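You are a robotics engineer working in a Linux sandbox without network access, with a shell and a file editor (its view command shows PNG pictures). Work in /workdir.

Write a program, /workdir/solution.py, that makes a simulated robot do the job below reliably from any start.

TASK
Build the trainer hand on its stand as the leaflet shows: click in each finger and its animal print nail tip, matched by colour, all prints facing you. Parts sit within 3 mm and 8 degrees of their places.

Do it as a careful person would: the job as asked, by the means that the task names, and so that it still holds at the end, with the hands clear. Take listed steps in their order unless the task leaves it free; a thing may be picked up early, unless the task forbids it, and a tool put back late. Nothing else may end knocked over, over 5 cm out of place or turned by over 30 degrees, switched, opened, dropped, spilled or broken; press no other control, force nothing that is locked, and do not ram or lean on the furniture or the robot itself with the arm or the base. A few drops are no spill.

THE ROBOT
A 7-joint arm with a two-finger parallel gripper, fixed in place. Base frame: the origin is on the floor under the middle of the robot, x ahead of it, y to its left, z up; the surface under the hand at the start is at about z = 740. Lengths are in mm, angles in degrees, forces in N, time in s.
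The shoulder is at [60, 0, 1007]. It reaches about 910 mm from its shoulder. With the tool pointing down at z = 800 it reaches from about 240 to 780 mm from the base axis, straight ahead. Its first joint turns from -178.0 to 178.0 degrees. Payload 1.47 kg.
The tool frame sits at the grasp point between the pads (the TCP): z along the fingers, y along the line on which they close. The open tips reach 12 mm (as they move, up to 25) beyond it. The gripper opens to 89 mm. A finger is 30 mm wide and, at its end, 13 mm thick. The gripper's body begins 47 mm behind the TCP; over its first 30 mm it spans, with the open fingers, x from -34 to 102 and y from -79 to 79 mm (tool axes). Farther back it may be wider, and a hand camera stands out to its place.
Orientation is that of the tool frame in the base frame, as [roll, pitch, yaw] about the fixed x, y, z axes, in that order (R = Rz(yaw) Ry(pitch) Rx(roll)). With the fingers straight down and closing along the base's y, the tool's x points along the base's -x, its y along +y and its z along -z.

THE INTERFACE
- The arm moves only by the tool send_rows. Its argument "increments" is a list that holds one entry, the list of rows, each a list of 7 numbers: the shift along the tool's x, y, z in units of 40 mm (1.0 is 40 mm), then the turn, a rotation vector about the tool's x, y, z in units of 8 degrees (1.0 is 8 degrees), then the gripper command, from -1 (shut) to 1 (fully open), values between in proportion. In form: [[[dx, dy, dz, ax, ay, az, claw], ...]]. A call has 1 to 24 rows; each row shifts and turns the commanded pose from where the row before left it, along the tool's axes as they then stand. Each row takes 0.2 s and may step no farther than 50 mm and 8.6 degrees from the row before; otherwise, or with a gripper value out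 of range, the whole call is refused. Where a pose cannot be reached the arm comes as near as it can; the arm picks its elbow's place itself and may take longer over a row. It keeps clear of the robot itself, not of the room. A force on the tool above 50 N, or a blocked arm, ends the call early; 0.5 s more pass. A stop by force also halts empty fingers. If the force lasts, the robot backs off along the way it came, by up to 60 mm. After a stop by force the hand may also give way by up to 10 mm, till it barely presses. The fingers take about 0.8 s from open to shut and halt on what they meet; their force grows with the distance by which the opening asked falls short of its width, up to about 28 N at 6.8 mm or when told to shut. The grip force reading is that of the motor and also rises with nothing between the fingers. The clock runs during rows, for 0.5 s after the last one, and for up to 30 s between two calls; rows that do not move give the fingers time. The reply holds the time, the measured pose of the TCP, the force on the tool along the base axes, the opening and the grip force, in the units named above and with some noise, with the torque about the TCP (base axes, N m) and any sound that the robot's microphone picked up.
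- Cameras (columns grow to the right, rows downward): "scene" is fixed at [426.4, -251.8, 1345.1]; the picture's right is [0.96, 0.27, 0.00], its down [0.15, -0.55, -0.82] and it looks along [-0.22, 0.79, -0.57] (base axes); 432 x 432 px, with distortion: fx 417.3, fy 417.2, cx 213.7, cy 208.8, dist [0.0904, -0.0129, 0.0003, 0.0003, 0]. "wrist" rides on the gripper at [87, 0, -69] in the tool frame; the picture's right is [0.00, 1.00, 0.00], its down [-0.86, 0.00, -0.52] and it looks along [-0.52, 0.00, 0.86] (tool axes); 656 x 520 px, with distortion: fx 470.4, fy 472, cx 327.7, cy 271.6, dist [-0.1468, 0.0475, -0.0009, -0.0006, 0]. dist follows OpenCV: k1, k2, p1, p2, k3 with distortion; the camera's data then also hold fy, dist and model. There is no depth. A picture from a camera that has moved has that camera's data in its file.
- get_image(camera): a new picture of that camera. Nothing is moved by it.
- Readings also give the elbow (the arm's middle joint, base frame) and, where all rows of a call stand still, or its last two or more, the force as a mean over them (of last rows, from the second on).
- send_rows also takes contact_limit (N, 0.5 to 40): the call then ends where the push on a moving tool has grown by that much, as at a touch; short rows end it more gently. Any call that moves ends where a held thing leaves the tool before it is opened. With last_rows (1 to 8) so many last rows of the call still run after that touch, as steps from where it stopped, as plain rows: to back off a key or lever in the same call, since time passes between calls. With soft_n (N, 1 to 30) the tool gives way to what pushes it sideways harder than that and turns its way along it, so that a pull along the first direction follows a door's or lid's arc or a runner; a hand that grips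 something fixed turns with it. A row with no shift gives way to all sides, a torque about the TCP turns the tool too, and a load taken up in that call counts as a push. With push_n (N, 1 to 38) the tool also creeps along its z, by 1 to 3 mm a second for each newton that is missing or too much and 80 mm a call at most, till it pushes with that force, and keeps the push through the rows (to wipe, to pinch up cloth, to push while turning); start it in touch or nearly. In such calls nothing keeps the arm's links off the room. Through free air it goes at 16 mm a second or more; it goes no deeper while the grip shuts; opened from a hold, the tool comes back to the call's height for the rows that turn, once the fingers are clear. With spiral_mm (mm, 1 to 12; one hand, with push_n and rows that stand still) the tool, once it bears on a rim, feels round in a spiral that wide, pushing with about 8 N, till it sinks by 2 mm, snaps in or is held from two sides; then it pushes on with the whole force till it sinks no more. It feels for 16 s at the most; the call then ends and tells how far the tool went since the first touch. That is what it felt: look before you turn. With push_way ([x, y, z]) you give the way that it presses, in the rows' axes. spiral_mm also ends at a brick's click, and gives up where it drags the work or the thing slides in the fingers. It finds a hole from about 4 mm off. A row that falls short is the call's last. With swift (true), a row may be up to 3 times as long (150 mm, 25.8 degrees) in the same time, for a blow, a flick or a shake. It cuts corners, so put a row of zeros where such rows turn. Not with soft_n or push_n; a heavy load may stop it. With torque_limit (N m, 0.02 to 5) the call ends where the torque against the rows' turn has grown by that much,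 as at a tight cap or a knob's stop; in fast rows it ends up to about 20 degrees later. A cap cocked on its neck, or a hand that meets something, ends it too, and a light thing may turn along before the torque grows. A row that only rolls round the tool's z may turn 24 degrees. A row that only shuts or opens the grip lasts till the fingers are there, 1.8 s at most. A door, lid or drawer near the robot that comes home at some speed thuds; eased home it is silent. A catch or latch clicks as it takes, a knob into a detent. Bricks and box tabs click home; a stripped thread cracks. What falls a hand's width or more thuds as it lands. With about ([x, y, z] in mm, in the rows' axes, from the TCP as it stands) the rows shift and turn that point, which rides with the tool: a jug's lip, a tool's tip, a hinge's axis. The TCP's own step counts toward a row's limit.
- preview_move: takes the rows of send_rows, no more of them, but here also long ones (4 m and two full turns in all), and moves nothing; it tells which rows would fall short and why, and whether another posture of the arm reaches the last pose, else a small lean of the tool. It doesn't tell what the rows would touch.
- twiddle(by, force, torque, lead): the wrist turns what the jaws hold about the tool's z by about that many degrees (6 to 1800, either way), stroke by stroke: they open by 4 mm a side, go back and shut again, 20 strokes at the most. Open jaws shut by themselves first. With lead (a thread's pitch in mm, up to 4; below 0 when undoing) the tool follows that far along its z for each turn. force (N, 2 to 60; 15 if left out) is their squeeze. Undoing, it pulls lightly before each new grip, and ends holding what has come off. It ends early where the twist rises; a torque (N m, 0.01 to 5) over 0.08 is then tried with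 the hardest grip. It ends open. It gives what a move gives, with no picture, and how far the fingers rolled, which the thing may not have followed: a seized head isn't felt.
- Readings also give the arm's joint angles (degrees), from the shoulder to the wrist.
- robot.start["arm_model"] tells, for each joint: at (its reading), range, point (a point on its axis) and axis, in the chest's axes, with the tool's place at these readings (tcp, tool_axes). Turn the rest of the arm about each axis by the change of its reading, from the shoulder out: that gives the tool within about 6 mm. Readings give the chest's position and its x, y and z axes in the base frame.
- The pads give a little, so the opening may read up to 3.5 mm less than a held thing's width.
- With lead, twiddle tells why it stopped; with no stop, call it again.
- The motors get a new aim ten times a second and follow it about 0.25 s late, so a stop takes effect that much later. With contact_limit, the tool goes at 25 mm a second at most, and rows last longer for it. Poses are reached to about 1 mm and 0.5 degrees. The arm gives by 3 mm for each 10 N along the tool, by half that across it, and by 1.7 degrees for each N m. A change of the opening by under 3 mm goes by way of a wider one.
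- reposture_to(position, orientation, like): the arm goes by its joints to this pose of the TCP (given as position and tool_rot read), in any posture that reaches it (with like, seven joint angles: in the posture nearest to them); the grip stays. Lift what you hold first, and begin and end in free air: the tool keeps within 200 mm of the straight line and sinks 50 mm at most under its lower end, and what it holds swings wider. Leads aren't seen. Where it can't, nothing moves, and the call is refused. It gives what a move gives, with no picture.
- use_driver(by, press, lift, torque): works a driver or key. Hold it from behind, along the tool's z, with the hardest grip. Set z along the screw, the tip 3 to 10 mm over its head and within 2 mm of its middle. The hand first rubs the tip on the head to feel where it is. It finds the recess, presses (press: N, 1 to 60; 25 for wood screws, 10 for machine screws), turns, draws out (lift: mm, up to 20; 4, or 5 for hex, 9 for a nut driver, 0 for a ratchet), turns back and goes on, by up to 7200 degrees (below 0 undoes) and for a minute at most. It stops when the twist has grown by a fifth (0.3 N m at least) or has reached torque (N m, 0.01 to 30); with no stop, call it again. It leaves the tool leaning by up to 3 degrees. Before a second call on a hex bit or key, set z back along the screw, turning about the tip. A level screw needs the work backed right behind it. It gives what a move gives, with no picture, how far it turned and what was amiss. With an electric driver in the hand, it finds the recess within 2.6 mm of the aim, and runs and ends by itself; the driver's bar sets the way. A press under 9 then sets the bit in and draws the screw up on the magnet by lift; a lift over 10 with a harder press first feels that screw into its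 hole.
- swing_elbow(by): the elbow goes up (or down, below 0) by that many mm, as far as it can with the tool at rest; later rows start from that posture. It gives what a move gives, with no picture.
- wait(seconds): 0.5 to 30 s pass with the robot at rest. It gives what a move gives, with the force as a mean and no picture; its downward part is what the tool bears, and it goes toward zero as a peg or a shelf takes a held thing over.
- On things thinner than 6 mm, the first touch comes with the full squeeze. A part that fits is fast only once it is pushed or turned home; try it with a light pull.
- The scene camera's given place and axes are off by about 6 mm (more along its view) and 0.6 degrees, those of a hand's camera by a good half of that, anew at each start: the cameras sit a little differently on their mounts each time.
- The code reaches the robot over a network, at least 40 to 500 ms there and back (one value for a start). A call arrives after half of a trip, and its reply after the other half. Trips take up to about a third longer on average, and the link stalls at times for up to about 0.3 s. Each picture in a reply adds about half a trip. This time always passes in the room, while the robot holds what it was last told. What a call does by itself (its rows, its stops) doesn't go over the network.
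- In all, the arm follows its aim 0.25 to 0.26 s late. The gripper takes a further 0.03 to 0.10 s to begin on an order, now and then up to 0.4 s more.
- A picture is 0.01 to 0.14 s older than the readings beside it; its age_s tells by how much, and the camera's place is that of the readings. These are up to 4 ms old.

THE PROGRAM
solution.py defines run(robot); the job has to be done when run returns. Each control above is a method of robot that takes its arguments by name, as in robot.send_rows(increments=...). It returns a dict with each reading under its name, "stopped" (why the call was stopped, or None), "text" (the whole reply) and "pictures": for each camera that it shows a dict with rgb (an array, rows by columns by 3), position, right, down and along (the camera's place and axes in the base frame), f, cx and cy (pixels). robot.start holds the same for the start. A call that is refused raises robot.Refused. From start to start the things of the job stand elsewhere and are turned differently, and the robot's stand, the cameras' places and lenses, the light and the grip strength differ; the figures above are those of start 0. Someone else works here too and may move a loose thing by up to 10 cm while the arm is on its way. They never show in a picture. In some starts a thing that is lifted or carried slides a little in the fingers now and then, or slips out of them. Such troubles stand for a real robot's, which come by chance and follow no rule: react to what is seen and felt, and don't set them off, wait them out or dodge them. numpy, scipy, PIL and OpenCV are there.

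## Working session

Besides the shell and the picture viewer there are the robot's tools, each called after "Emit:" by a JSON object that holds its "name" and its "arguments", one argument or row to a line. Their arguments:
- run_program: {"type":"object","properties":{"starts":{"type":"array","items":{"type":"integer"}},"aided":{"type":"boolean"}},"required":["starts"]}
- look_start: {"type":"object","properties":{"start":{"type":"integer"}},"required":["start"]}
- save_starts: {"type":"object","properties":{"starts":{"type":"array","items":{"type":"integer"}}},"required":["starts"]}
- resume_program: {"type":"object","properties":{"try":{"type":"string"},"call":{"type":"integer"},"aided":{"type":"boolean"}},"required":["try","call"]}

Start 0 reads:
clock: 0.0
position: [167.8, 500.6, 1047.0]
tool_rot: [180.0, 0.0, 180.0]
force: [0.7, 0.7, -0.2]
moment: [0.0, 0.0, 0.0]
opening: 88.9
gripper_force: 0.0
joint angles: [77.8, 6.4, 0.0, 96.1, 0.0, 77.5, -102.2]
elbow: [76.9, 81.8, 1289.8]
chest position: [-0.2, 0.2, 1007.2]
chest axes: [[1.0, 0.0, 0.0], [0.0, 1.0, 0.0], [0.0, 0.0, 1.0]]
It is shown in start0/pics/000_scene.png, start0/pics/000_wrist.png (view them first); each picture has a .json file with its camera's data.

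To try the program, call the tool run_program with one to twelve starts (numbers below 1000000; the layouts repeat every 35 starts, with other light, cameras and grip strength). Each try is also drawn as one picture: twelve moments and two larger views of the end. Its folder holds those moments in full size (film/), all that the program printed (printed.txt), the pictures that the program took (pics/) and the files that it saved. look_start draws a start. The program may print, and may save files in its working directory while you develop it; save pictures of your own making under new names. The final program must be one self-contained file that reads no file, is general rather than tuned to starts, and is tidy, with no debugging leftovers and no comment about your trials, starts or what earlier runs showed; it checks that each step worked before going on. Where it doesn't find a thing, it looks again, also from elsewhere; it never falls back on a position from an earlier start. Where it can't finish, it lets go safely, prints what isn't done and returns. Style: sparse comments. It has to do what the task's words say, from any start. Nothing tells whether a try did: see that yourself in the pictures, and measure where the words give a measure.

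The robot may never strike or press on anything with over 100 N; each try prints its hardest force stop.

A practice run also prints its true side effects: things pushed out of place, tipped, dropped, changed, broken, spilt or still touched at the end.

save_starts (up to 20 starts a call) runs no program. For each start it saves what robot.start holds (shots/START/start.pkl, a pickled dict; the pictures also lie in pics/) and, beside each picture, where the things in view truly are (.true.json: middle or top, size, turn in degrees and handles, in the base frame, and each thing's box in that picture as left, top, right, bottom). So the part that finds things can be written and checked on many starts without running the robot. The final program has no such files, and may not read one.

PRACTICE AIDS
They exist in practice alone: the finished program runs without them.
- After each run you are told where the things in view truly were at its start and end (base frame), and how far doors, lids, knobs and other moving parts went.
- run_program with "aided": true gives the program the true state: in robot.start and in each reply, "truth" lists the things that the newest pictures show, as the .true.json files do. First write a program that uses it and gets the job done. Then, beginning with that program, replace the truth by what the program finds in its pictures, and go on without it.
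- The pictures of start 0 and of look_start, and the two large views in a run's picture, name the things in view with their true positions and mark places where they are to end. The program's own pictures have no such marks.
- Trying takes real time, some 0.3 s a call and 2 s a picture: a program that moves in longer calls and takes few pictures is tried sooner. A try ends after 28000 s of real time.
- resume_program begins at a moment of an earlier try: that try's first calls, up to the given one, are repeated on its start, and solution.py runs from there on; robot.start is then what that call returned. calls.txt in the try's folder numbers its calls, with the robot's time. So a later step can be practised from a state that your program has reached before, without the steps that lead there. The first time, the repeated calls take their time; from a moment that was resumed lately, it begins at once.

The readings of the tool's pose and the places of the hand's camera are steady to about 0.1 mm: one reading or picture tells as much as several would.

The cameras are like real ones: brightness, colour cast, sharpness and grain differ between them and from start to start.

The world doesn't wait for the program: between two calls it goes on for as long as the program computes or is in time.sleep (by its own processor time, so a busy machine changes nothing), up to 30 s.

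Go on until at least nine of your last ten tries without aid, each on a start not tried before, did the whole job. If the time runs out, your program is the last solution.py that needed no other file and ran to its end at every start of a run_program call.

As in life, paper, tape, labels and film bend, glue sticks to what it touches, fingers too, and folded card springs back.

```bash
cd /workdir; ls -laR . | head -50; cat start0/pics/*.json
```

```text
.:
total 16
drwxr-xr-x  4 agent agent 4096 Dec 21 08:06 .
drwxr-xr-x 22 root  root  4096 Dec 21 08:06 ..
drwxr-xr-x  2 agent agent 4096 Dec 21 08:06 pics
drwxr-xr-x  3 agent agent 4096 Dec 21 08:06 start0

./pics:
total 8
drwxr-xr-x 2 agent agent 4096 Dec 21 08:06 .
drwxr-xr-x 4 agent agent 4096 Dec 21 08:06 ..

./start0:
total 12
drwxr-xr-x 3 agent agent 4096 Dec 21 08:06 .
drwxr-xr-x 4 agent agent 4096 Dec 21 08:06 ..
drwxr-xr-x 2 agent agent 4096 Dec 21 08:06 pics

./start0/pics:
total 640
drwxr-xr-x 2 agent agent   4096 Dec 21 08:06 .
drwxr-xr-x 3 agent agent   4096 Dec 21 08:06 ..
-rw-r--r-- 1 agent agent    274 Jan  1  1970 000_scene.json
-rw-r--r-- 1 agent agent 238717 Jan  1  1970 000_scene.png
-rw-r--r-- 1 agent agent    269 Jan  1  1970 000_wrist.json
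-rw-r--r-- 1 agent agent 394705 Jan  1  1970 000_wrist.png
{"position": [426.4, -251.8, 1345.1], "right": [0.9642, 0.2653, 0.0], "down": [0.1507, -0.5476, -0.8231], "along": [-0.2183, 0.7936, -0.5679], "f": 417.3, "cx": 213.7, "cy": 208.8, "fy": 417.2, "dist": [0.0904, -0.0129, 0.0003, 0.0003, 0], "model": "radial", "age_s": 0.081}{"position": [81.1, 501.0, 1116.6], "right": [-0.0025, 1.0, 0.0], "down": [0.8569, 0.0021, 0.5156], "along": [0.5156, 0.0014, -0.8569], "f": 470.4, "cx": 327.7, "cy": 271.6, "fy": 472.0, "dist": [-0.1468, 0.0475, -0.0009, -0.0006, 0], "model": "radial", "age_s": 0.024}
```

View /workdir/start0/pics/000_scene.png

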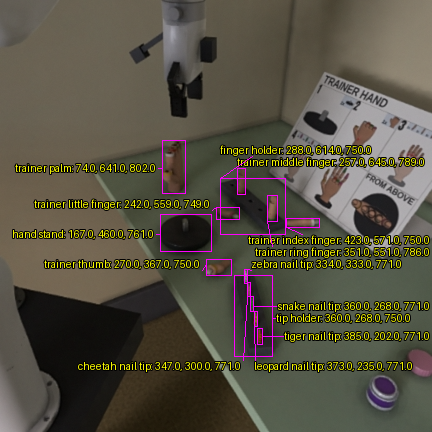

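View /workdir/start0/pics/000_wrist.png

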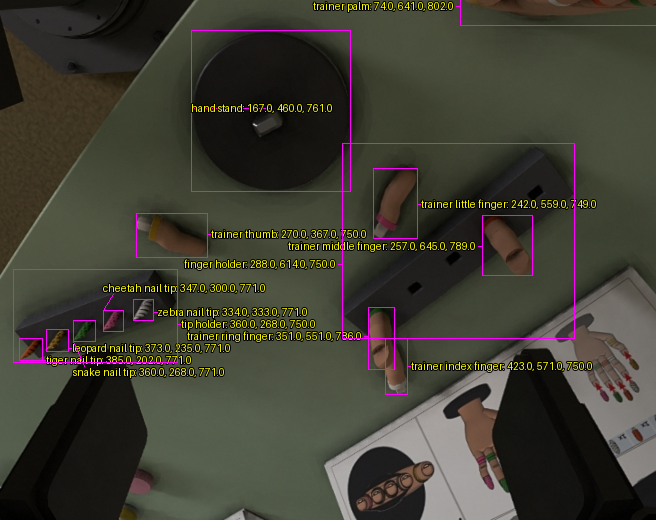

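Emit:
{"name": "save_starts", "arguments": {
  "starts": [0,1,2,3,4,5,6,7,8,9,10,11,12,13,14,15,16,17,18,19]
}}

```text
shots/0: start.pkl, pics/000_scene.true.json, pics/000_wrist.true.json
shots/1: start.pkl, pics/000_scene.true.json, pics/000_wrist.true.json
shots/2: start.pkl, pics/000_scene.true.json, pics/000_wrist.true.json
shots/3: start.pkl, pics/000_scene.true.json, pics/000_wrist.true.json
shots/4: start.pkl, pics/000_scene.true.json, pics/000_wrist.true.json
shots/5: start.pkl, pics/000_scene.true.json, pics/000_wrist.true.json
shots/6: start.pkl, pics/000_scene.true.json, pics/000_wrist.true.json
shots/7: start.pkl, pics/000_scene.true.json, pics/000_wrist.true.json
shots/8: start.pkl, pics/000_scene.true.json, pics/000_wrist.true.json
shots/9: start.pkl, pics/000_scene.true.json, pics/000_wrist.true.json
shots/10: start.pkl, pics/000_scene.true.json, pics/000_wrist.true.json
shots/11: start.pkl, pics/000_scene.true.json, pics/000_wrist.true.json
shots/12: start.pkl, pics/000_scene.true.json, pics/000_wrist.true.json
shots/13: start.pkl, pics/000_scene.true.json, pics/000_wrist.true.json
shots/14: start.pkl, pics/000_scene.true.json, pics/000_wrist.true.json
shots/15: start.pkl, pics/000_scene.true.json, pics/000_wrist.true.json
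shots/16: start.pkl, pics/000_scene.true.json, pics/000_wrist.true.json
shots/17: start.pkl, pics/000_scene.true.json, pics/000_wrist.true.json
shots/18: start.pkl, pics/000_scene.true.json, pics/000_wrist.true.json
shots/19: start.pkl, pics/000_scene.true.json, pics/000_wrist.true.json
```

Emit:
{"name": "look_start", "arguments": {
  "start": 1
}}

```text
clock: 0.0
position: [67.7, 528.1, 999.9]
tool_rot: [-180.0, 0.0, 180.0]
force: [0.6, -0.3, -0.7]
moment: [0.01, -0.03, 0.01]
opening: 89.0
gripper_force: 0.1
joint angles: [88.1, 10.1, 1.2, 99.0, -0.2, 70.8, -90.7]
elbow: [61.3, 103.3, 1286.2]
chest position: [-0.2, 0.2, 1006.9]
chest axes: [[1.0, 0.0, 0.0], [0.0, 1.0, 0.0], [0.0, 0.0, 1.0]]
pictures: runs/002_start1/pics/000_scene.png, runs/002_start1/pics/000_wrist.png
```

```bash
cd /workdir; nproc; free -g; python3 -c "
import sys, numpy, scipy, cv2, PIL
print(sys.version, numpy.__version__, scipy.__version__, cv2.__version__, PIL.__version__)"; pip list 2>/dev/null | head -80; which gcc g++ cc clang
```

```text
2
               total        used        free      shared  buff/cache   available
Mem:               3           0           3           0           0           3
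Swap:              0           0           0
3.13.15 (main, Aug  5 2026, 12:25:43) [GCC 15.3.0] 2.3.5 1.16.1 4.12.0 12.3.0which: no gcc in (/usr/local/sbin:/usr/local/bin:/usr/sbin:/usr/bin:/sbin:/bin)
which: no g++ in (/usr/local/sbin:/usr/local/bin:/usr/sbin:/usr/bin:/sbin:/bin)
which: no cc in (/usr/local/sbin:/usr/local/bin:/usr/sbin:/usr/bin:/sbin:/bin)
which: no clang in (/usr/local/sbin:/usr/local/bin:/usr/sbin:/usr/bin:/sbin:/bin)
```

```bash
cd /workdir; ls shots/0 shots/0/pics; cat shots/0/pics/000_scene.true.json; echo; cat shots/0/pics/000_wrist.true.json; python3 -c "
import pickle
d=pickle.load(open('shots/0/start.pkl','rb'))
for k,v in d.items():
    if k=='pictures':
        for c,p in v.items():
            print(c,{a:(b.shape if a=='rgb' else b) for a,b in p.items()})
    else: print(k,':',v)
"
```

```text
shots/0:
pics
start.pkl

shots/0/pics:
000_scene.json
000_scene.png
000_scene.true.json
000_wrist.json
000_wrist.png
000_wrist.true.json
{"time_s": 0.0, "things": [{"name": "hand stand", "centre": [167.0, 460.0, 761.0], "size": [120.0, 120.0, 43.0], "yaw": 116.0, "tilt": 0, "foot_top_z": [740.0, 783.0], "box": [160, 214, 211, 251]}, {"name": "trainer palm", "centre": [74.0, 641.0, 802.0], "size": [118.0, 40.0, 124.0], "yaw": 92.0, "tilt": 0, "foot_top_z": [740.0, 864.0], "box": [162, 140, 185, 193]}, {"name": "trainer thumb", "centre": [270.0, 367.0, 750.0], "size": [30.0, 22.0, 63.0], "yaw": 159.0, "tilt": 95, "foot_top_z": [734.0, 766.0], "box": [206, 259, 231, 275]}, {"name": "leopard nail tip", "centre": [373.0, 235.0, 771.0], "size": [14.0, 4.0, 36.0], "yaw": -69.0, "tilt": 0, "foot_top_z": [753.0, 789.0], "box": [254, 311, 257, 326]}, {"name": "trainer index finger", "centre": [423.0, 571.0, 750.0], "size": [24.0, 20.0, 77.0], "yaw": -68.0, "tilt":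 92, "foot_top_z": [736.0, 763.0], "box": [286, 218, 319, 227]}, {"name": "zebra nail tip", "centre": [334.0, 333.0, 771.0], "size": [14.0, 4.0, 36.0], "yaw": -69.0, "tilt": 0, "foot_top_z": [753.0, 789.0], "box": [244, 269, 247, 283]}, {"name": "trainer middle finger", "centre": [257.0, 645.0, 789.0], "size": [20.0, 20.0, 85.0], "yaw": -45.0, "tilt": 0, "foot_top_z": [747.0, 832.0], "box": [237, 168, 245, 194]}, {"name": "tiger nail tip", "centre": [385.0, 202.0, 771.0], "size": [14.0, 4.0, 36.0], "yaw": -69.0, "tilt": 0, "foot_top_z": [753.0, 789.0], "box": [257, 328, 262, 344]}, {"name": "trainer ring finger", "centre": [351.0, 551.0, 786.0], "size": [20.0, 19.0, 79.0], "yaw": -45.0, "tilt": 0, "foot_top_z": [747.0, 826.0], "box": [267, 195, 277, 221]}, {"name": "snake nail tip", "centre": [360.0, 268.0, 771.0], "size": [14.0, 4.0, 36.0], "yaw": -69.0, "tilt": 0, "foot_top_z": [753.0, 789.0], "box": [250, 296, 253, 311]}, {"name": "trainer little finger", "centre": [242.0, 559.0, 749.0], "size": [26.0, 18.0, 63.0], "yaw": -121.0, "tilt": 91, "foot_top_z": [737.0, 761.0], "box": [216, 207, 239, 219]}, {"name": "cheetah nail tip", "centre": [347.0, 300.0, 771.0], "size": [14.0, 4.0, 36.0], "yaw": -69.0, "tilt": 0, "foot_top_z": [753.0, 789.0], "box": [247, 282, 250, 296]}, {"name": "finger holder", "centre": [288.0, 614.0, 750.0], "size": [224.0, 48.0, 20.0], "yaw": -45.0, "tilt": 0, "foot_top_z": [740.0, 760.0], "box": [220, 178, 285, 234]}, {"name": "tip holder", "centre": [360.0, 268.0, 750.0], "size": [170.0, 40.0, 20.0], "yaw": -69.0, "tilt": 0, "foot_top_z": [740.0, 760.0], "box": [234, 275, 272, 356]}]}
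{"time_s": 0.0, "things": [{"name": "hand stand", "centre": [167.0, 460.0, 761.0], "size": [120.0, 120.0, 43.0], "yaw": 116.0, "tilt": 0, "foot_top_z": [740.0, 783.0], "box": [191, 30, 350, 191]}, {"name": "trainer palm", "centre": [74.0, 641.0, 802.0], "size": [118.0, 40.0, 124.0], "yaw": 92.0, "tilt": 0, "foot_top_z": [740.0, 864.0], "box": [460, -14, 671, 25]}, {"name": "trainer thumb", "centre": [270.0, 367.0, 750.0], "size": [30.0, 22.0, 63.0], "yaw": 159.0, "tilt": 95, "foot_top_z": [734.0, 766.0], "box": [136, 213, 207, 257]}, {"name": "leopard nail tip", "centre": [373.0, 235.0, 771.0], "size": [14.0, 4.0, 36.0], "yaw": -69.0, "tilt": 0, "foot_top_z": [753.0, 789.0], "box": [46, 329, 68, 351]}, {"name": "trainer index finger", "centre": [423.0, 571.0, 750.0], "size": [24.0, 20.0, 77.0], "yaw": -68.0, "tilt": 92, "foot_top_z": [736.0, 763.0], "box": [385, 338, 407, 394]}, {"name": "zebra nail tip", "centre": [334.0, 333.0, 771.0], "size": [14.0, 4.0, 36.0], "yaw": -69.0, "tilt": 0, "foot_top_z": [753.0, 789.0], "box": [133, 299, 153, 320]}, {"name": "trainer middle finger", "centre": [257.0, 645.0, 789.0], "size": [20.0, 20.0, 85.0], "yaw": -45.0, "tilt": 0, "foot_top_z": [747.0, 832.0], "box": [482, 215, 532, 275]}, {"name": "tiger nail tip", "centre": [385.0, 202.0, 771.0], "size": [14.0, 4.0, 36.0], "yaw": -69.0, "tilt": 0, "foot_top_z": [753.0, 789.0], "box": [19, 338, 42, 360]}, {"name": "trainer ring finger", "centre": [351.0, 551.0, 786.0], "size": [20.0, 19.0, 79.0], "yaw": -45.0, "tilt": 0, "foot_top_z": [747.0, 826.0], "box": [368, 307, 394, 369]}, {"name": "snake nail tip", "centre": [360.0, 268.0, 771.0], "size": [14.0, 4.0, 36.0], "yaw": -69.0, "tilt": 0, "foot_top_z": [753.0, 789.0], "box": [73, 320, 95, 341]}, {"name": "trainer little finger", "centre":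 [242.0, 559.0, 749.0], "size": [26.0, 18.0, 63.0], "yaw": -121.0, "tilt": 91, "foot_top_z": [737.0, 761.0], "box": [373, 168, 417, 238]}, {"name": "cheetah nail tip", "centre": [347.0, 300.0, 771.0], "size": [14.0, 4.0, 36.0], "yaw": -69.0, "tilt": 0, "foot_top_z": [753.0, 789.0], "box": [103, 310, 123, 331]}, {"name": "finger holder", "centre": [288.0, 614.0, 750.0], "size": [224.0, 48.0, 20.0], "yaw": -45.0, "tilt": 0, "foot_top_z": [740.0, 760.0], "box": [342, 143, 574, 338]}, {"name": "tip holder", "centre": [360.0, 268.0, 750.0], "size": [170.0, 40.0, 20.0], "yaw": -69.0, "tilt": 0, "foot_top_z": [740.0, 760.0], "box": [13, 269, 177, 362]}]}stopped : None
text : clock: 0.0
position: [167.8, 500.6, 1047.0]
tool_rot: [180.0, 0.0, 180.0]
force: [0.7, 0.7, -0.2]
moment: [0.0, 0.0, 0.0]
opening: 88.9
gripper_force: 0.0
joint angles: [77.8, 6.4, 0.0, 96.1, 0.0, 77.5, -102.2]
elbow: [76.9, 81.8, 1289.8]
chest position: [-0.2, 0.2, 1007.2]
chest axes: [[1.0, 0.0, 0.0], [0.0, 1.0, 0.0], [0.0, 0.0, 1.0]]
clock : 0.0
position : [167.8, 500.6, 1047.0]
tool_rot : [180.0, 0.0, 180.0]
force : [0.7, 0.7, -0.2]
moment : [0.0, 0.0, 0.0]
opening : 88.9
gripper_force : 0.0
joint angles : [77.8, 6.4, 0.0, 96.1, 0.0, 77.5, -102.2]
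elbow : [76.9, 81.8, 1289.8]
chest position : [-0.2, 0.2, 1007.2]
chest axes : [[1.0, 0.0, 0.0], [0.0, 1.0, 0.0], [0.0, 0.0, 1.0]]
scene {'position': array([ 426.4, -251.8, 1345.1]), 'right': array([0.9642, 0.2653, 0.    ]), 'down': array([ 0.1507, -0.5476, -0.8231]), 'along': array([-0.2183,  0.7936, -0.5679]), 'f': 417.3, 'cx': 213.7, 'cy': 208.8, 'fy': 417.2, 'dist': array([ 0.0904, -0.0129,  0.0003,  0.0003,  0.    ]), 'model': 'radial', 'age_s': 0.081, 'rgb': (432, 432, 3)}
wrist {'position': array([  81.1,  501. , 1116.6]), 'right': array([-0.0025,  1.    ,  0.    ]), 'down': array([0.8569, 0.0021, 0.5156]), 'along': array([ 0.5156,  0.0014, -0.8569]), 'f': 470.4, 'cx': 327.7, 'cy': 271.6, 'fy': 472.0, 'dist': array([-0.1468,  0.0475, -0.0009, -0.0006,  0.    ]), 'model': 'radial', 'age_s': 0.024, 'rgb': (520, 656, 3)}
arm_model : {'at': [77.8, 6.39, 0.04, 96.11, -0.01, 77.49, -102.16], 'range': [[-175.0, 175.0], [-116.0, 118.0], [-175.0, 175.0], [-3.0, 181.0], [-175.0, 175.0], [-95.0, 178.0], [-175.0, 175.0]], 'point': [[60.0, 0.0, 0.0], [60.0, 0.0, 0.0], [66.9, 31.9, 291.2], [77.9, 82.9, 285.3], [151.9, 426.2, 286.8], [151.9, 426.2, 286.8], [167.9, 500.5, 189.9]], 'axis': [[0.0, 0.0, 1.0], [-0.9774, 0.2114, 0.0], [0.0235, 0.1089, 0.9938], [-0.9775, 0.2107, 0.0001], [0.2057, 0.9544, -0.2165], [-0.9776, 0.2107, 0.0], [0.0001, 0.0001, -1.0]], 'slides': [False, False, False, False, False, False, False], 'tcp': [167.9, 500.5, 40.1], 'tool_axes': [[-1.0, 0.0, -0.0001], [0.0, 1.0, 0.0001], [0.0001, 0.0001, -1.0]]}
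```

View /workdir/runs/002_start1/pics/000_scene.png

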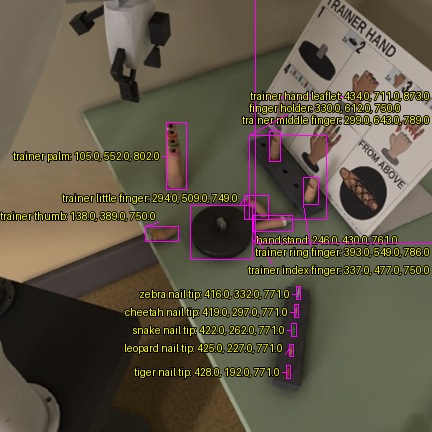

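View /workdir/runs/002_start1/pics/000_wrist.png

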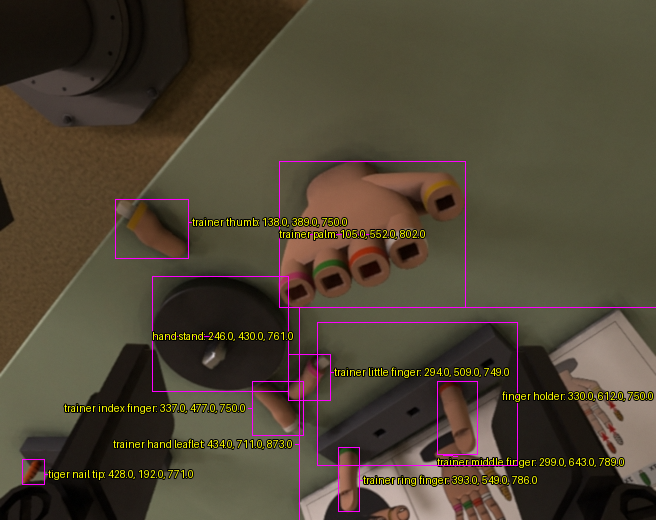

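```bash
cd /workdir; cat > /tmp/m.py <<'E'
import json,pickle,numpy as np,cv2
for s in range(20):
    d=pickle.load(open(f'shots/{s}/start.pkl','rb'))
    T={}
    for c in('scene','wrist'):
        for t in json.load(open(f'shots/{s}/pics/000_{c}.true.json'))['things']: T[t['name']]=t
    print('==',s,d['position'],d['tool_rot'],np.round(d['pictures']['scene']['position']),d['chest position'])
    for n in sorted(T):
        t=T[n]; print('   ',n,t['centre'],t['size'],t['yaw'],t['tilt'],{k:v for k,v in t.items() if k not in('name','centre','size','yaw','tilt','box','foot_top_z')})
E
python3 /tmp/m.py | head -120
python3 - <<'E'
import pickle,numpy as np,cv2
ims=[pickle.load(open(f'/workdir/shots/{s}/start.pkl','rb'))['pictures'] for s in range(20)]
W=np.vstack([np.hstack([ims[r*3+c]['wrist']['rgb'] for c in range(3)]) for r in range(3)])
cv2.imwrite('/tmp/w.png',W[...,::-1])
S=np.vstack([np.hstack([ims[r*4+c]['scene']['rgb'] for c in range(4)]) for r in range(3)])
cv2.imwrite('/tmp/s.png',S[...,::-1])
E
```

```text
== 0 [167.8, 500.6, 1047.0] [180.0, 0.0, 180.0] [ 426. -252. 1345.] [-0.2, 0.2, 1007.2]
    cheetah nail tip [347.0, 300.0, 771.0] [14.0, 4.0, 36.0] -69.0 0 {}
    finger holder [288.0, 614.0, 750.0] [224.0, 48.0, 20.0] -45.0 0 {}
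    hand stand [167.0, 460.0, 761.0] [120.0, 120.0, 43.0] 116.0 0 {}
    leopard nail tip [373.0, 235.0, 771.0] [14.0, 4.0, 36.0] -69.0 0 {}
    snake nail tip [360.0, 268.0, 771.0] [14.0, 4.0, 36.0] -69.0 0 {}
    tiger nail tip [385.0, 202.0, 771.0] [14.0, 4.0, 36.0] -69.0 0 {}
    tip holder [360.0, 268.0, 750.0] [170.0, 40.0, 20.0] -69.0 0 {}
    trainer index finger [423.0, 571.0, 750.0] [24.0, 20.0, 77.0] -68.0 92 {}
    trainer little finger [242.0, 559.0, 749.0] [26.0, 18.0, 63.0] -121.0 91 {}
    trainer middle finger [257.0, 645.0, 789.0] [20.0, 20.0, 85.0] -45.0 0 {}
    trainer palm [74.0, 641.0, 802.0] [118.0, 40.0, 124.0] 92.0 0 {}
    trainer ring finger [351.0, 551.0, 786.0] [20.0, 19.0, 79.0] -45.0 0 {}
    trainer thumb [270.0, 367.0, 750.0] [30.0, 22.0, 63.0] 159.0 95 {}
    zebra nail tip [334.0, 333.0, 771.0] [14.0, 4.0, 36.0] -69.0 0 {}
== 1 [67.7, 528.1, 999.9] [-180.0, 0.0, 180.0] [ 403. -112. 1550.] [-0.2, 0.2, 1006.9]
    cheetah nail tip [419.0, 297.0, 771.0] [14.0, 4.0, 36.0] -85.0 0 {}
    finger holder [330.0, 612.0, 750.0] [224.0, 48.0, 20.0] -45.0 0 {}
    hand stand [246.0, 430.0, 761.0] [120.0, 120.0, 43.0] -45.0 0 {}
    leopard nail tip [425.0, 227.0, 771.0] [14.0, 4.0, 36.0] -85.0 0 {}
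    snake nail tip [422.0, 262.0, 771.0] [14.0, 4.0, 36.0] -85.0 0 {}
    tiger nail tip [428.0, 192.0, 771.0] [14.0, 4.0, 36.0] -85.0 0 {}
    trainer hand leaflet [434.0, 711.0, 873.0] [420.0, 193.0, 265.0] -46.0 0 {}
    trainer index finger [337.0, 477.0, 750.0] [24.0, 20.0, 77.0] -53.0 92 {}
    trainer little finger [294.0, 509.0, 749.0] [26.0, 18.0, 63.0] 48.0 95 {}
    trainer middle finger [299.0, 643.0, 789.0] [20.0, 20.0, 85.0] -45.0 0 {}
    trainer palm [105.0, 552.0, 802.0] [118.0, 40.0, 124.0] -65.0 0 {}
    trainer ring finger [393.0, 549.0, 786.0] [20.0, 19.0, 79.0] -45.0 0 {}
    trainer thumb [138.0, 389.0, 750.0] [30.0, 22.0, 63.0] 142.0 95 {}
    zebra nail tip [416.0, 332.0, 771.0] [14.0, 4.0, 36.0] -85.0 0 {}
== 2 [451.9, 147.1, 1046.8] [180.0, 0.0, 180.0] [-171.  499. 1578.] [-0.1, 0.1, 1006.9]
    cheetah nail tip [434.0, 389.0, 771.0] [14.0, 4.0, 36.0] -46.0 0 {}
    hand stand [279.0, 500.0, 761.0] [120.0, 120.0, 43.0] -132.0 0 {}
    leopard nail tip [483.0, 338.0, 771.0] [14.0, 4.0, 36.0] -46.0 0 {}
    purple stacking jar [684.0, 204.0, 756.0] [40.0, 40.0, 32.0] 135.0 0 {}
    snake nail tip [458.0, 363.0, 771.0] [14.0, 4.0, 36.0] -46.0 0 {}
    tiger nail tip [507.0, 312.0, 771.0] [14.0, 4.0, 36.0] -46.0 0 {}
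    tip holder [458.0, 363.0, 750.0] [170.0, 40.0, 20.0] -46.0 0 {}
    tower lid [748.0, 281.0, 747.0] [40.0, 40.0, 14.0] 135.0 0 {}
    trainer index finger [352.0, 593.0, 750.0] [24.0, 20.0, 77.0] -39.0 92 {}
    trainer little finger [480.0, 695.0, 749.0] [26.0, 18.0, 63.0] 122.0 91 {}
    trainer middle finger [363.0, 680.0, 789.0] [20.0, 20.0, 85.0] -45.0 0 {}
    trainer palm [221.0, 689.0, 802.0] [118.0, 40.0, 124.0] -83.0 0 {}
    trainer ring finger [457.0, 586.0, 786.0] [20.0, 19.0, 79.0] -45.0 0 {}
    trainer thumb [511.0, 513.0, 750.0] [30.0, 22.0, 63.0] -124.0 95 {}
    zebra nail tip [409.0, 414.0, 771.0] [14.0, 4.0, 36.0] -46.0 0 {}
== 3 [483.6, 214.0, 1027.3] [180.0, 0.0, 180.0] [ 888. -800. 1887.] [-0.1, -0.1, 1007.0]
    cheetah nail tip [409.0, 201.0, 771.0] [14.0, 4.0, 36.0] -34.0 0 {}
    finger holder [395.0, 508.0, 750.0] [224.0, 48.0, 20.0] -45.0 0 {}
    hand stand [332.0, 391.0, 761.0] [120.0, 120.0, 43.0] -121.0 0 {}
    leopard nail tip [467.0, 161.0, 771.0] [14.0, 4.0, 36.0] -34.0 0 {}
    purple stacking jar [684.0, 62.0, 756.0] [40.0, 40.0, 32.0] 135.0 0 {}
    snake nail tip [438.0, 181.0, 771.0] [14.0, 4.0, 36.0] -34.0 0 {}
    tiger nail tip [497.0, 141.0, 771.0] [14.0, 4.0, 36.0] -34.0 0 {}
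    tip holder [439.0, 181.0, 750.0] [170.0, 40.0, 20.0] -34.0 0 {}
    tower lid [748.0, 140.0, 747.0] [40.0, 40.0, 14.0] 135.0 0 {}
    trainer index finger [533.0, 493.0, 750.0] [24.0, 20.0, 77.0] -45.0 92 {}
    trainer little finger [452.0, 577.0, 749.0] [26.0, 18.0, 63.0] -86.0 91 {}
    trainer middle finger [363.0, 539.0, 789.0] [20.0, 20.0, 85.0] -45.0 0 {}
    trainer palm [232.0, 564.0, 802.0] [118.0, 40.0, 124.0] -54.0 0 {}
    trainer ring finger [457.0, 445.0, 786.0] [20.0, 19.0, 79.0] -45.0 0 {}
    trainer thumb [563.0, 357.0, 750.0] [30.0, 22.0, 63.0] 66.0 95 {}
== 4 [-3.3, 522.4, 1060.6] [-180.0, 0.0, 180.0] [ 552.  -50. 1467.] [-0.0, -0.0, 1007.2]
    cheetah nail tip [437.0, 390.0, 771.0] [14.0, 4.0, 36.0] -56.0 0 {}
    hand stand [267.0, 500.0, 761.0] [120.0, 120.0, 43.0] 68.0 0 {}
    leopard nail tip [476.0, 331.0, 771.0] [14.0, 4.0, 36.0] -56.0 0 {}
    snake nail tip [456.0, 361.0, 771.0] [14.0, 4.0, 36.0] -56.0 0 {}
    tiger nail tip [496.0, 302.0, 771.0] [14.0, 4.0, 36.0] -56.0 0 {}
    trainer index finger [447.0, 622.0, 750.0] [24.0, 20.0, 77.0] -152.0 92 {}
    trainer little finger [343.0, 703.0, 748.0] [26.0, 18.0, 63.0] 7.0 100 {}
    trainer middle finger [277.0, 677.0, 789.0] [20.0, 20.0, 85.0] -42.0 0 {}
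    trainer palm [154.0, 615.0, 802.0] [118.0, 40.0, 124.0] 8.0 0 {}
    trainer ring finger [376.0, 587.0, 786.0] [20.0, 19.0, 79.0] -42.0 0 {}
    trainer thumb [306.0, 768.0, 750.0] [30.0, 22.0, 63.0] 44.0 95 {}
    zebra nail tip [417.0, 419.0, 771.0] [14.0, 4.0, 36.0] -56.0 0 {}
== 5 [404.4, 224.9, 1028.7] [-180.0, 0.0, -180.0] [ 740. -222. 1445.] [0.1, 0.0, 1007.1]
    cheetah nail tip [426.0, 174.0, 771.0] [14.0, 4.0, 36.0] -47.0 0 {}
    finger holder [371.0, 570.0, 750.0] [224.0, 48.0, 20.0] -57.0 0 {}
    hand stand [331.0, 274.0, 761.0] [120.0, 120.0, 43.0] -47.0 0 {}
    leopard nail tip [474.0, 123.0, 771.0] [14.0, 4.0, 36.0] -47.0 0 {}
    purple stacking jar [684.0, 62.0, 756.0] [40.0, 40.0, 32.0] 135.0 0 {}
    snake nail tip [450.0, 148.0, 771.0] [14.0, 4.0, 36.0] -47.0 0 {}
    tiger nail tip [498.0, 97.0, 771.0] [14.0, 4.0, 36.0] -47.0 0 {}
    tip holder [450.0, 149.0, 750.0] [170.0, 40.0, 20.0] -47.0 0 {}
    trainer index finger [394.0, 535.0, 785.0] [24.0, 20.0, 77.0] -57.0 0 {}
    trainer little finger [411.0, 572.0, 749.0] [26.0, 18.0, 63.0] 17.0 91 {}
    trainer middle finger [346.0, 607.0, 789.0] [20.0, 20.0, 85.0] -57.0 0 {}
    trainer palm [291.0, 417.0, 802.0] [118.0, 40.0, 124.0] 35.0 0 {}
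    trainer ring finger [419.0, 496.0, 786.0] [20.0, 19.0, 79.0] -57.0 0 {}
    trainer thumb [201.0, 352.0, 750.0] [30.0, 22.0, 63.0] 84.0 95 {}
    zebra nail tip [402.0, 200.0, 771.0] [14.0, 4.0, 36.0] -47.0 0 {}
== 6 [25.0, 453.7, 1064.1] [180.0, 0.0, -180.0] [ 178. -232. 1362.] [0.1, 0.0, 1007.0]
    cheetah nail tip [379.0, 355.0, 771.0] [14.0, 4.0, 36.0] -67.0 0 {}
    hand stand [249.0, 513.0, 761.0] [120.0, 120.0, 43.0] 126.0 0 {}
    leopard nail tip [407.0, 290.0, 771.0] [14.0, 4.0, 36.0] -67.0 0 {}
    snake nail tip [393.0, 323.0, 771.0] [14.0, 4.0, 36.0] -67.0 0 {}
    tiger nail tip [421.0, 258.0, 771.0] [14.0, 4.0, 36.0] -67.0 0 {}
    trainer index finger [390.0, 660.0, 750.0] [24.0, 20.0, 77.0] -153.0 92 {}
    trainer little finger [327.0, 646.0, 778.0] [26.0, 18.0, 63.0] -45.0 0 {}
    trainer middle finger [292.0, 681.0, 789.0] [20.0, 20.0, 85.0] -45.0 0 {}
    trainer palm [131.0, 650.0, 802.0] [118.0, 40.0, 124.0] 116.0 0 {}
    trainer ring finger [387.0, 586.0, 786.0] [20.0, 19.0, 79.0] -45.0 0 {}
    trainer thumb [319.0, 575.0, 753.0] [30.0, 22.0, 63.0] 103.0 68 {}
    zebra nail tip [366.0, 387.0, 771.0] [14.0, 4.0, 36.0] -67.0 0 {}
== 7 [380.8, 91.4, 1062.1] [-180.0, 0.0, 180.0] [ 631. -494. 2214.] [0.1, 0.1, 1006.9]
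    cheetah nail tip [461.0, 219.0, 771.0] [14.0, 4.0, 36.0] -14.0 0 {}
    hand stand [358.0, 376.0, 761.0] [120.0, 120.0, 43.0] 24.0 0 {}
    leopard nail tip [529.0, 202.0, 771.0] [14.0, 4.0, 36.0] -14.0 0 {}
    purple stacking jar [684.0, 62.0, 756.0] [40.0, 40.0, 32.0] 135.0 0 {}
    snake nail tip [495.0, 210.0, 771.0] [14.0, 4.0, 36.0] -14.0 0 {}
    tiger nail tip [563.0, 193.0, 771.0] [14.0, 4.0, 36.0] -14.0 0 {}
    tip holder [495.0, 211.0, 750.0] [170.0, 40.0, 20.0] -14.0 0 {}
    trainer index finger [522.0, 467.0, 750.0] [24.0, 20.0, 77.0] -139.0 92 {}
    trainer little finger [378.0, 650.0, 749.0] [26.0, 18.0, 63.0] 135.0 91 {}
    trainer middle finger [363.0, 539.0, 789.0] [20.0, 20.0, 85.0] -45.0 0 {}
    trainer palm [143.0, 541.0, 802.0] [118.0, 40.0, 124.0] 91.0 0 {}
    trainer ring finger [457.0, 445.0, 786.0] [20.0, 19.0, 79.0] -45.0 0 {}
    trainer thumb [262.0, 571.0, 750.0] [30.0, 22.0, 63.0] -169.0 95 {}
    zebra nail tip [427.0, 228.0, 771.0] [14.0, 4.0, 36.0] -14.0 0 {}
== 8 [331.5, 135.8, 1008.9] [-179.9, 0.0, 180.0] [-186.  360. 1552.] [0.1, -0.0, 1006.8]
```

View /tmp/w.png

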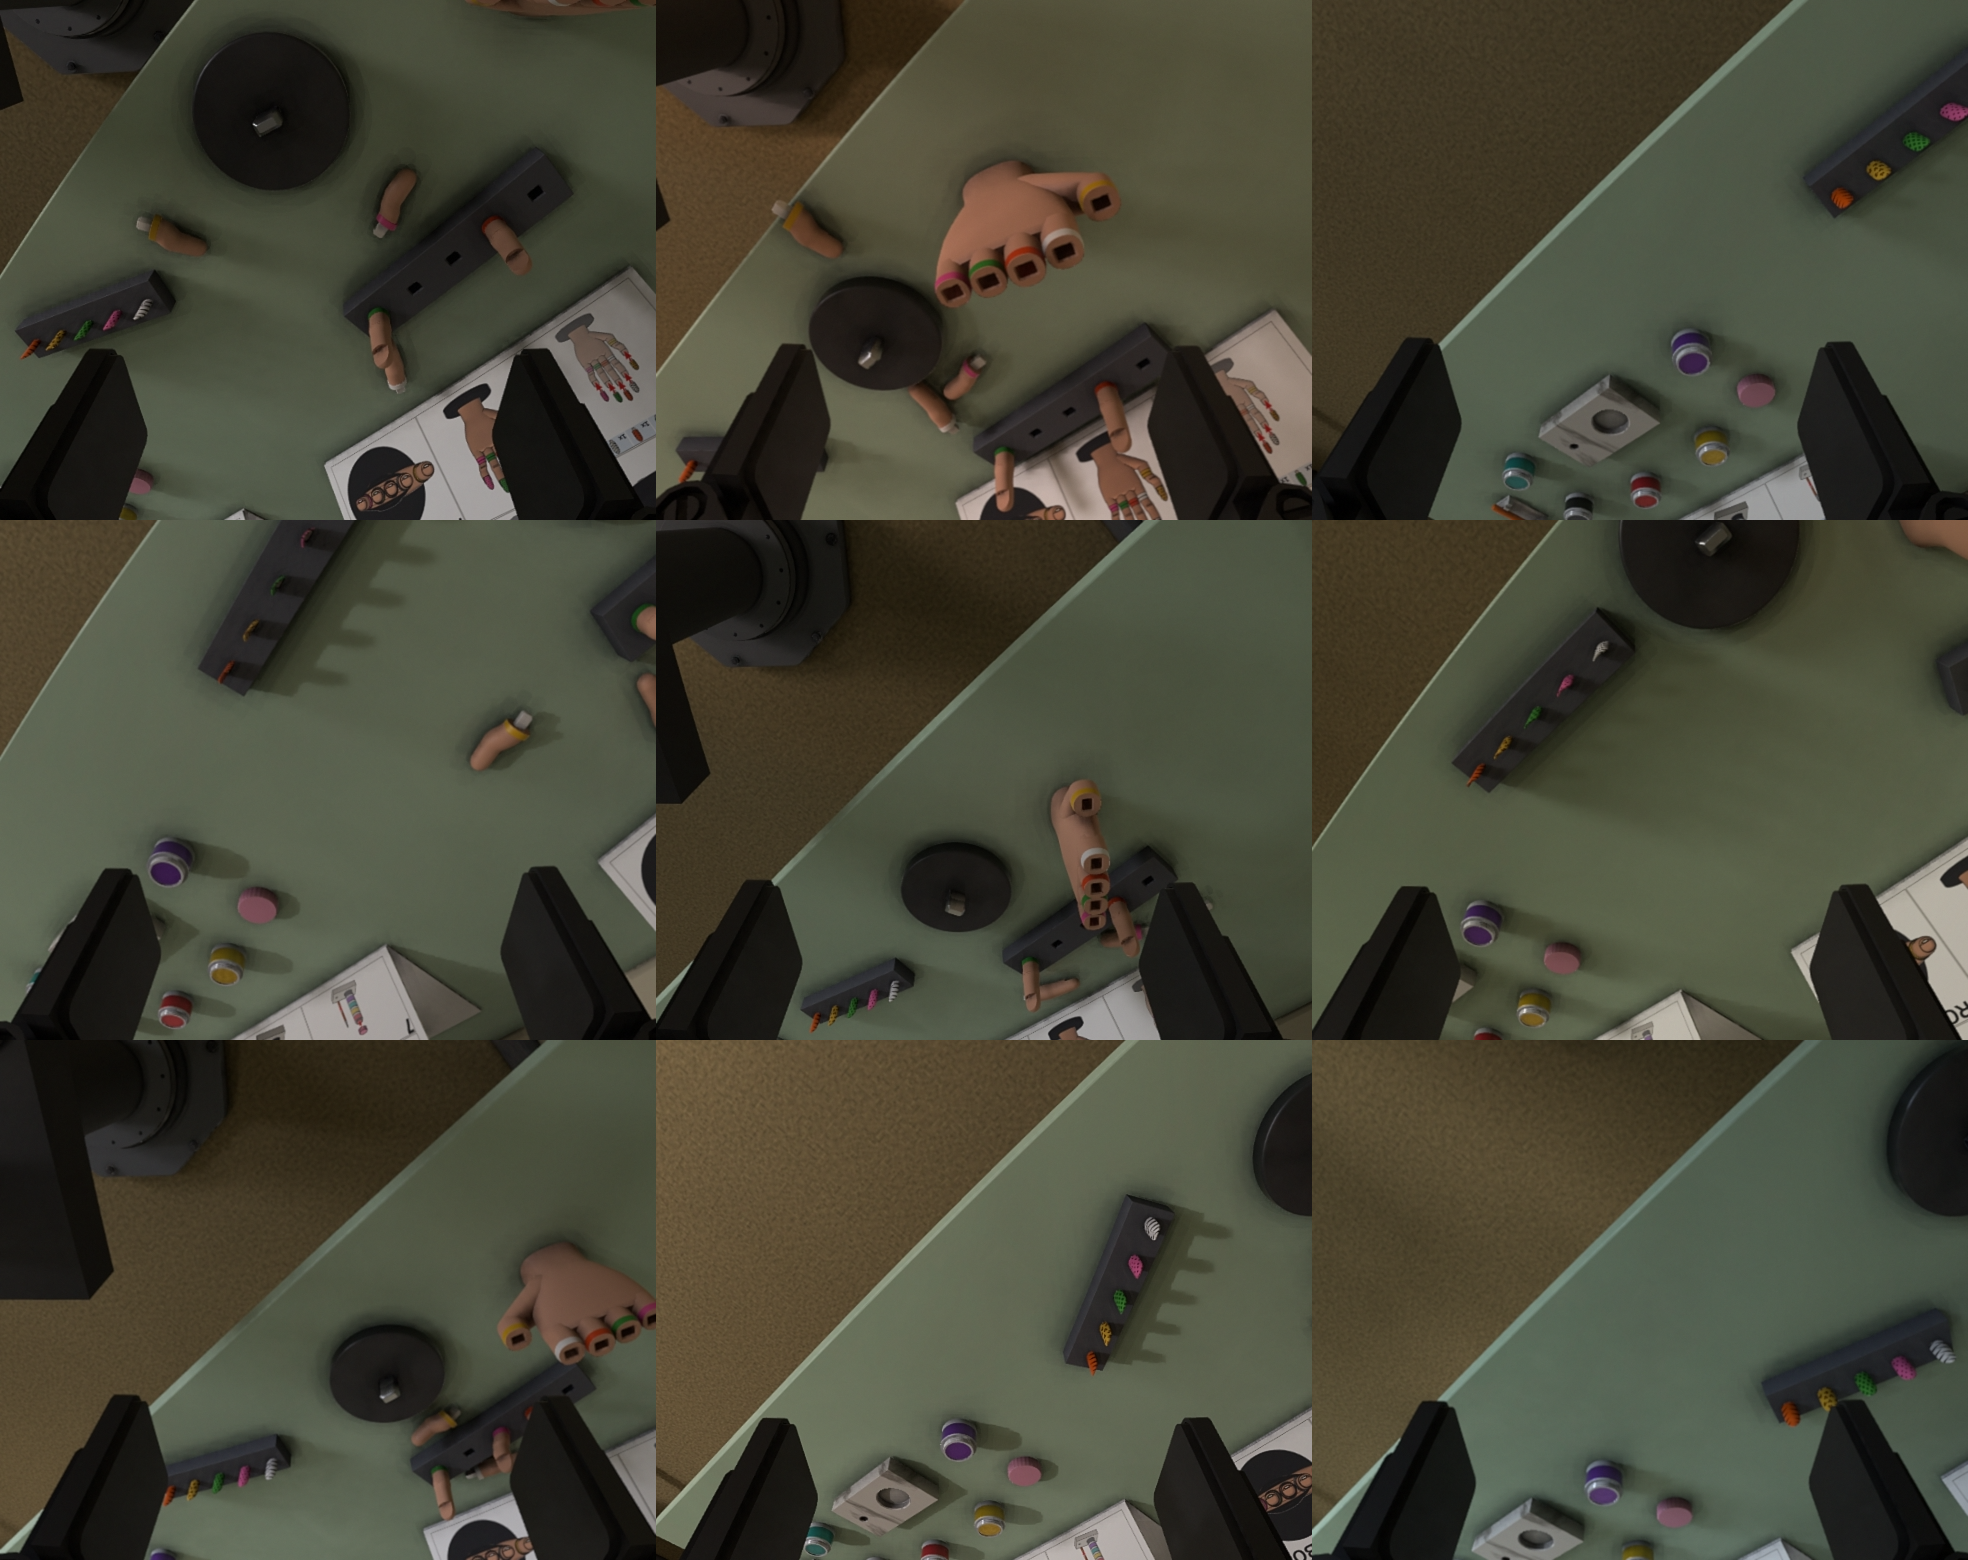

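View /tmp/s.png

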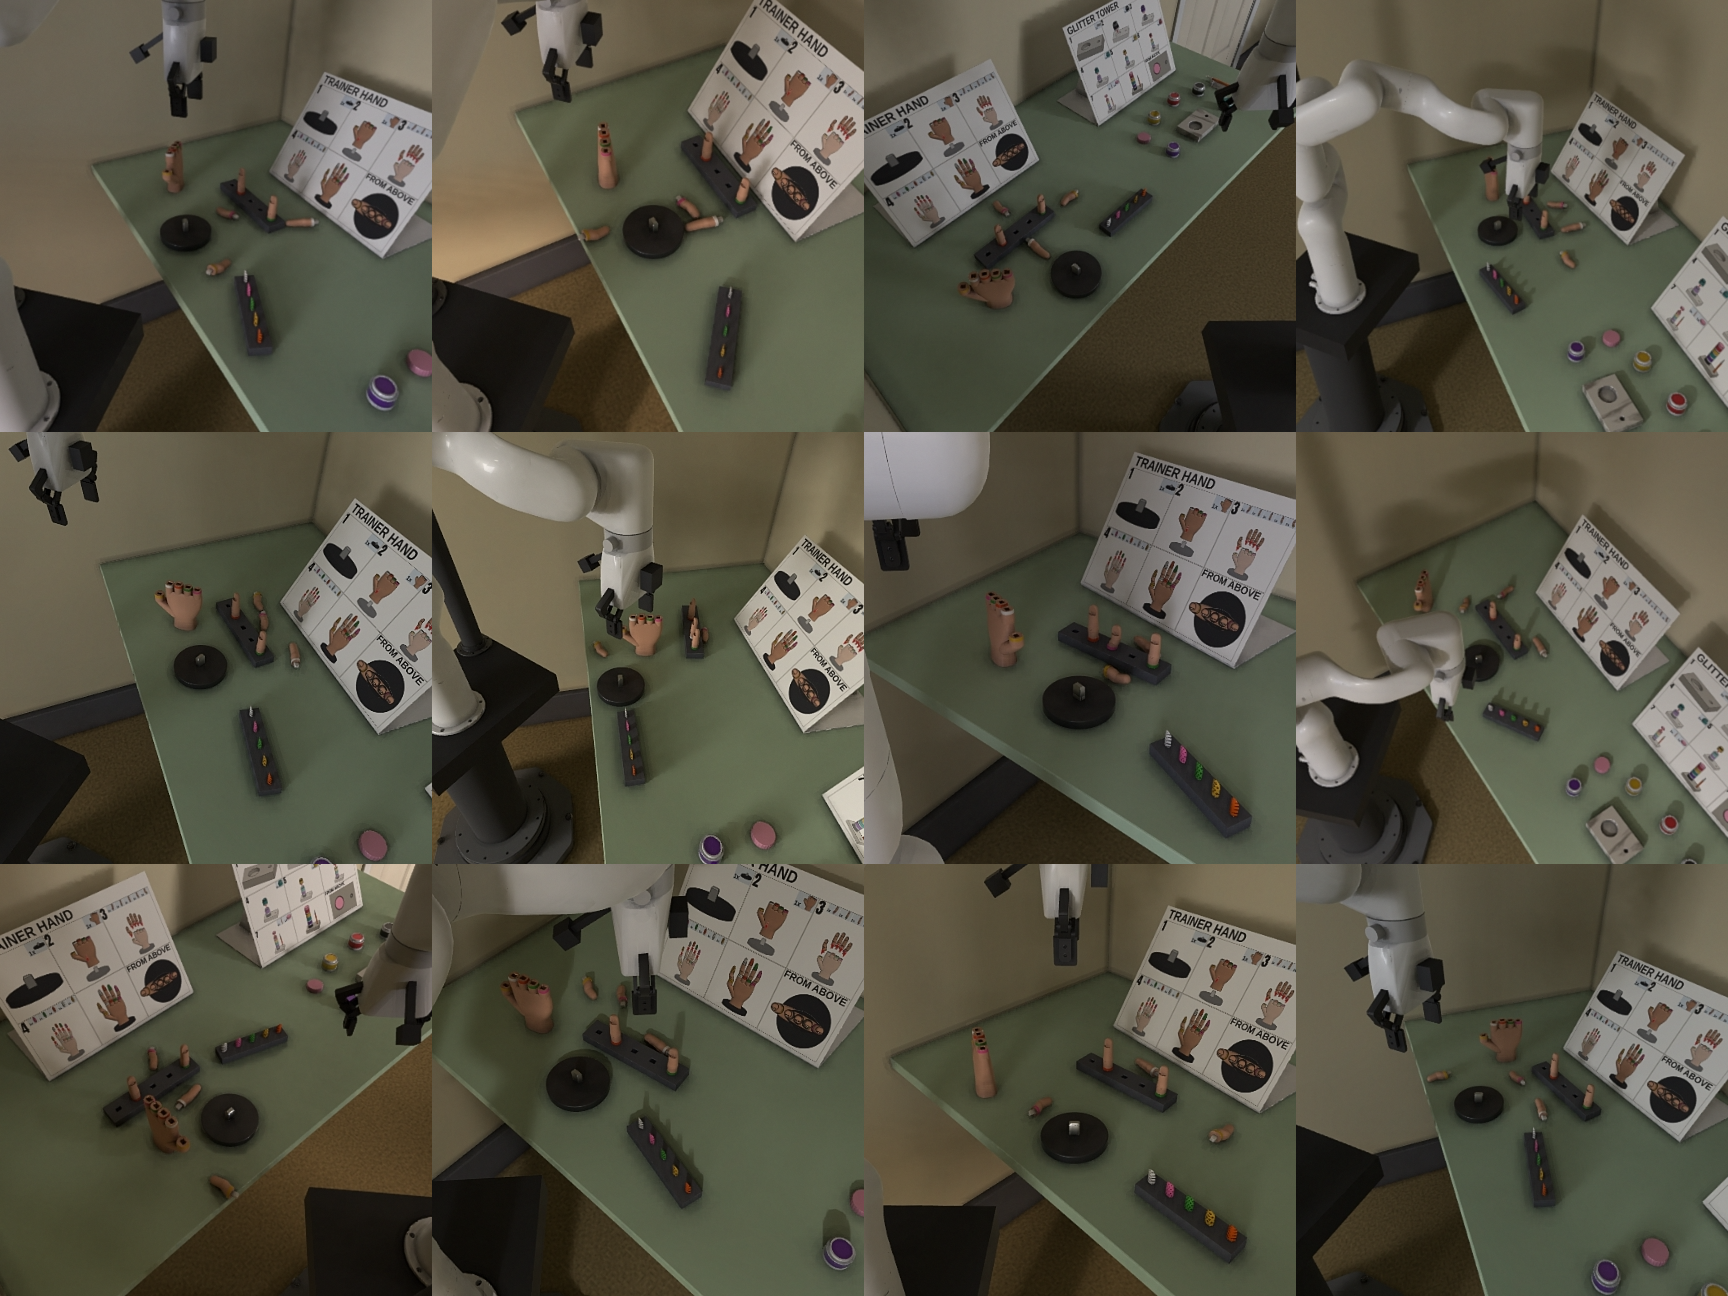

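Emit:
{"name": "save_starts", "arguments": {
  "starts": [20,21,22,23,24,25,26,27,28,29,30,31,32,33,34,35,36,37]
}}

```text
shots/20: start.pkl, pics/000_scene.true.json, pics/000_wrist.true.json
shots/21: start.pkl, pics/000_scene.true.json, pics/000_wrist.true.json
shots/22: start.pkl, pics/000_scene.true.json, pics/000_wrist.true.json
shots/23: start.pkl, pics/000_scene.true.json, pics/000_wrist.true.json
shots/24: start.pkl, pics/000_scene.true.json, pics/000_wrist.true.json
shots/25: start.pkl, pics/000_scene.true.json, pics/000_wrist.true.json
shots/26: start.pkl, pics/000_scene.true.json, pics/000_wrist.true.json
shots/27: start.pkl, pics/000_scene.true.json, pics/000_wrist.true.json
shots/28: start.pkl, pics/000_scene.true.json, pics/000_wrist.true.json
shots/29: start.pkl, pics/000_scene.true.json, pics/000_wrist.true.json
shots/30: start.pkl, pics/000_scene.true.json, pics/000_wrist.true.json
shots/31: start.pkl, pics/000_scene.true.json, pics/000_wrist.true.json
shots/32: start.pkl, pics/000_scene.true.json, pics/000_wrist.true.json
shots/33: start.pkl, pics/000_scene.true.json, pics/000_wrist.true.json
shots/34: start.pkl, pics/000_scene.true.json, pics/000_wrist.true.json
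shots/35: start.pkl, pics/000_scene.true.json, pics/000_wrist.true.json
shots/36: start.pkl, pics/000_scene.true.json, pics/000_wrist.true.json
shots/37: start.pkl, pics/000_scene.true.json, pics/000_wrist.true.json
```

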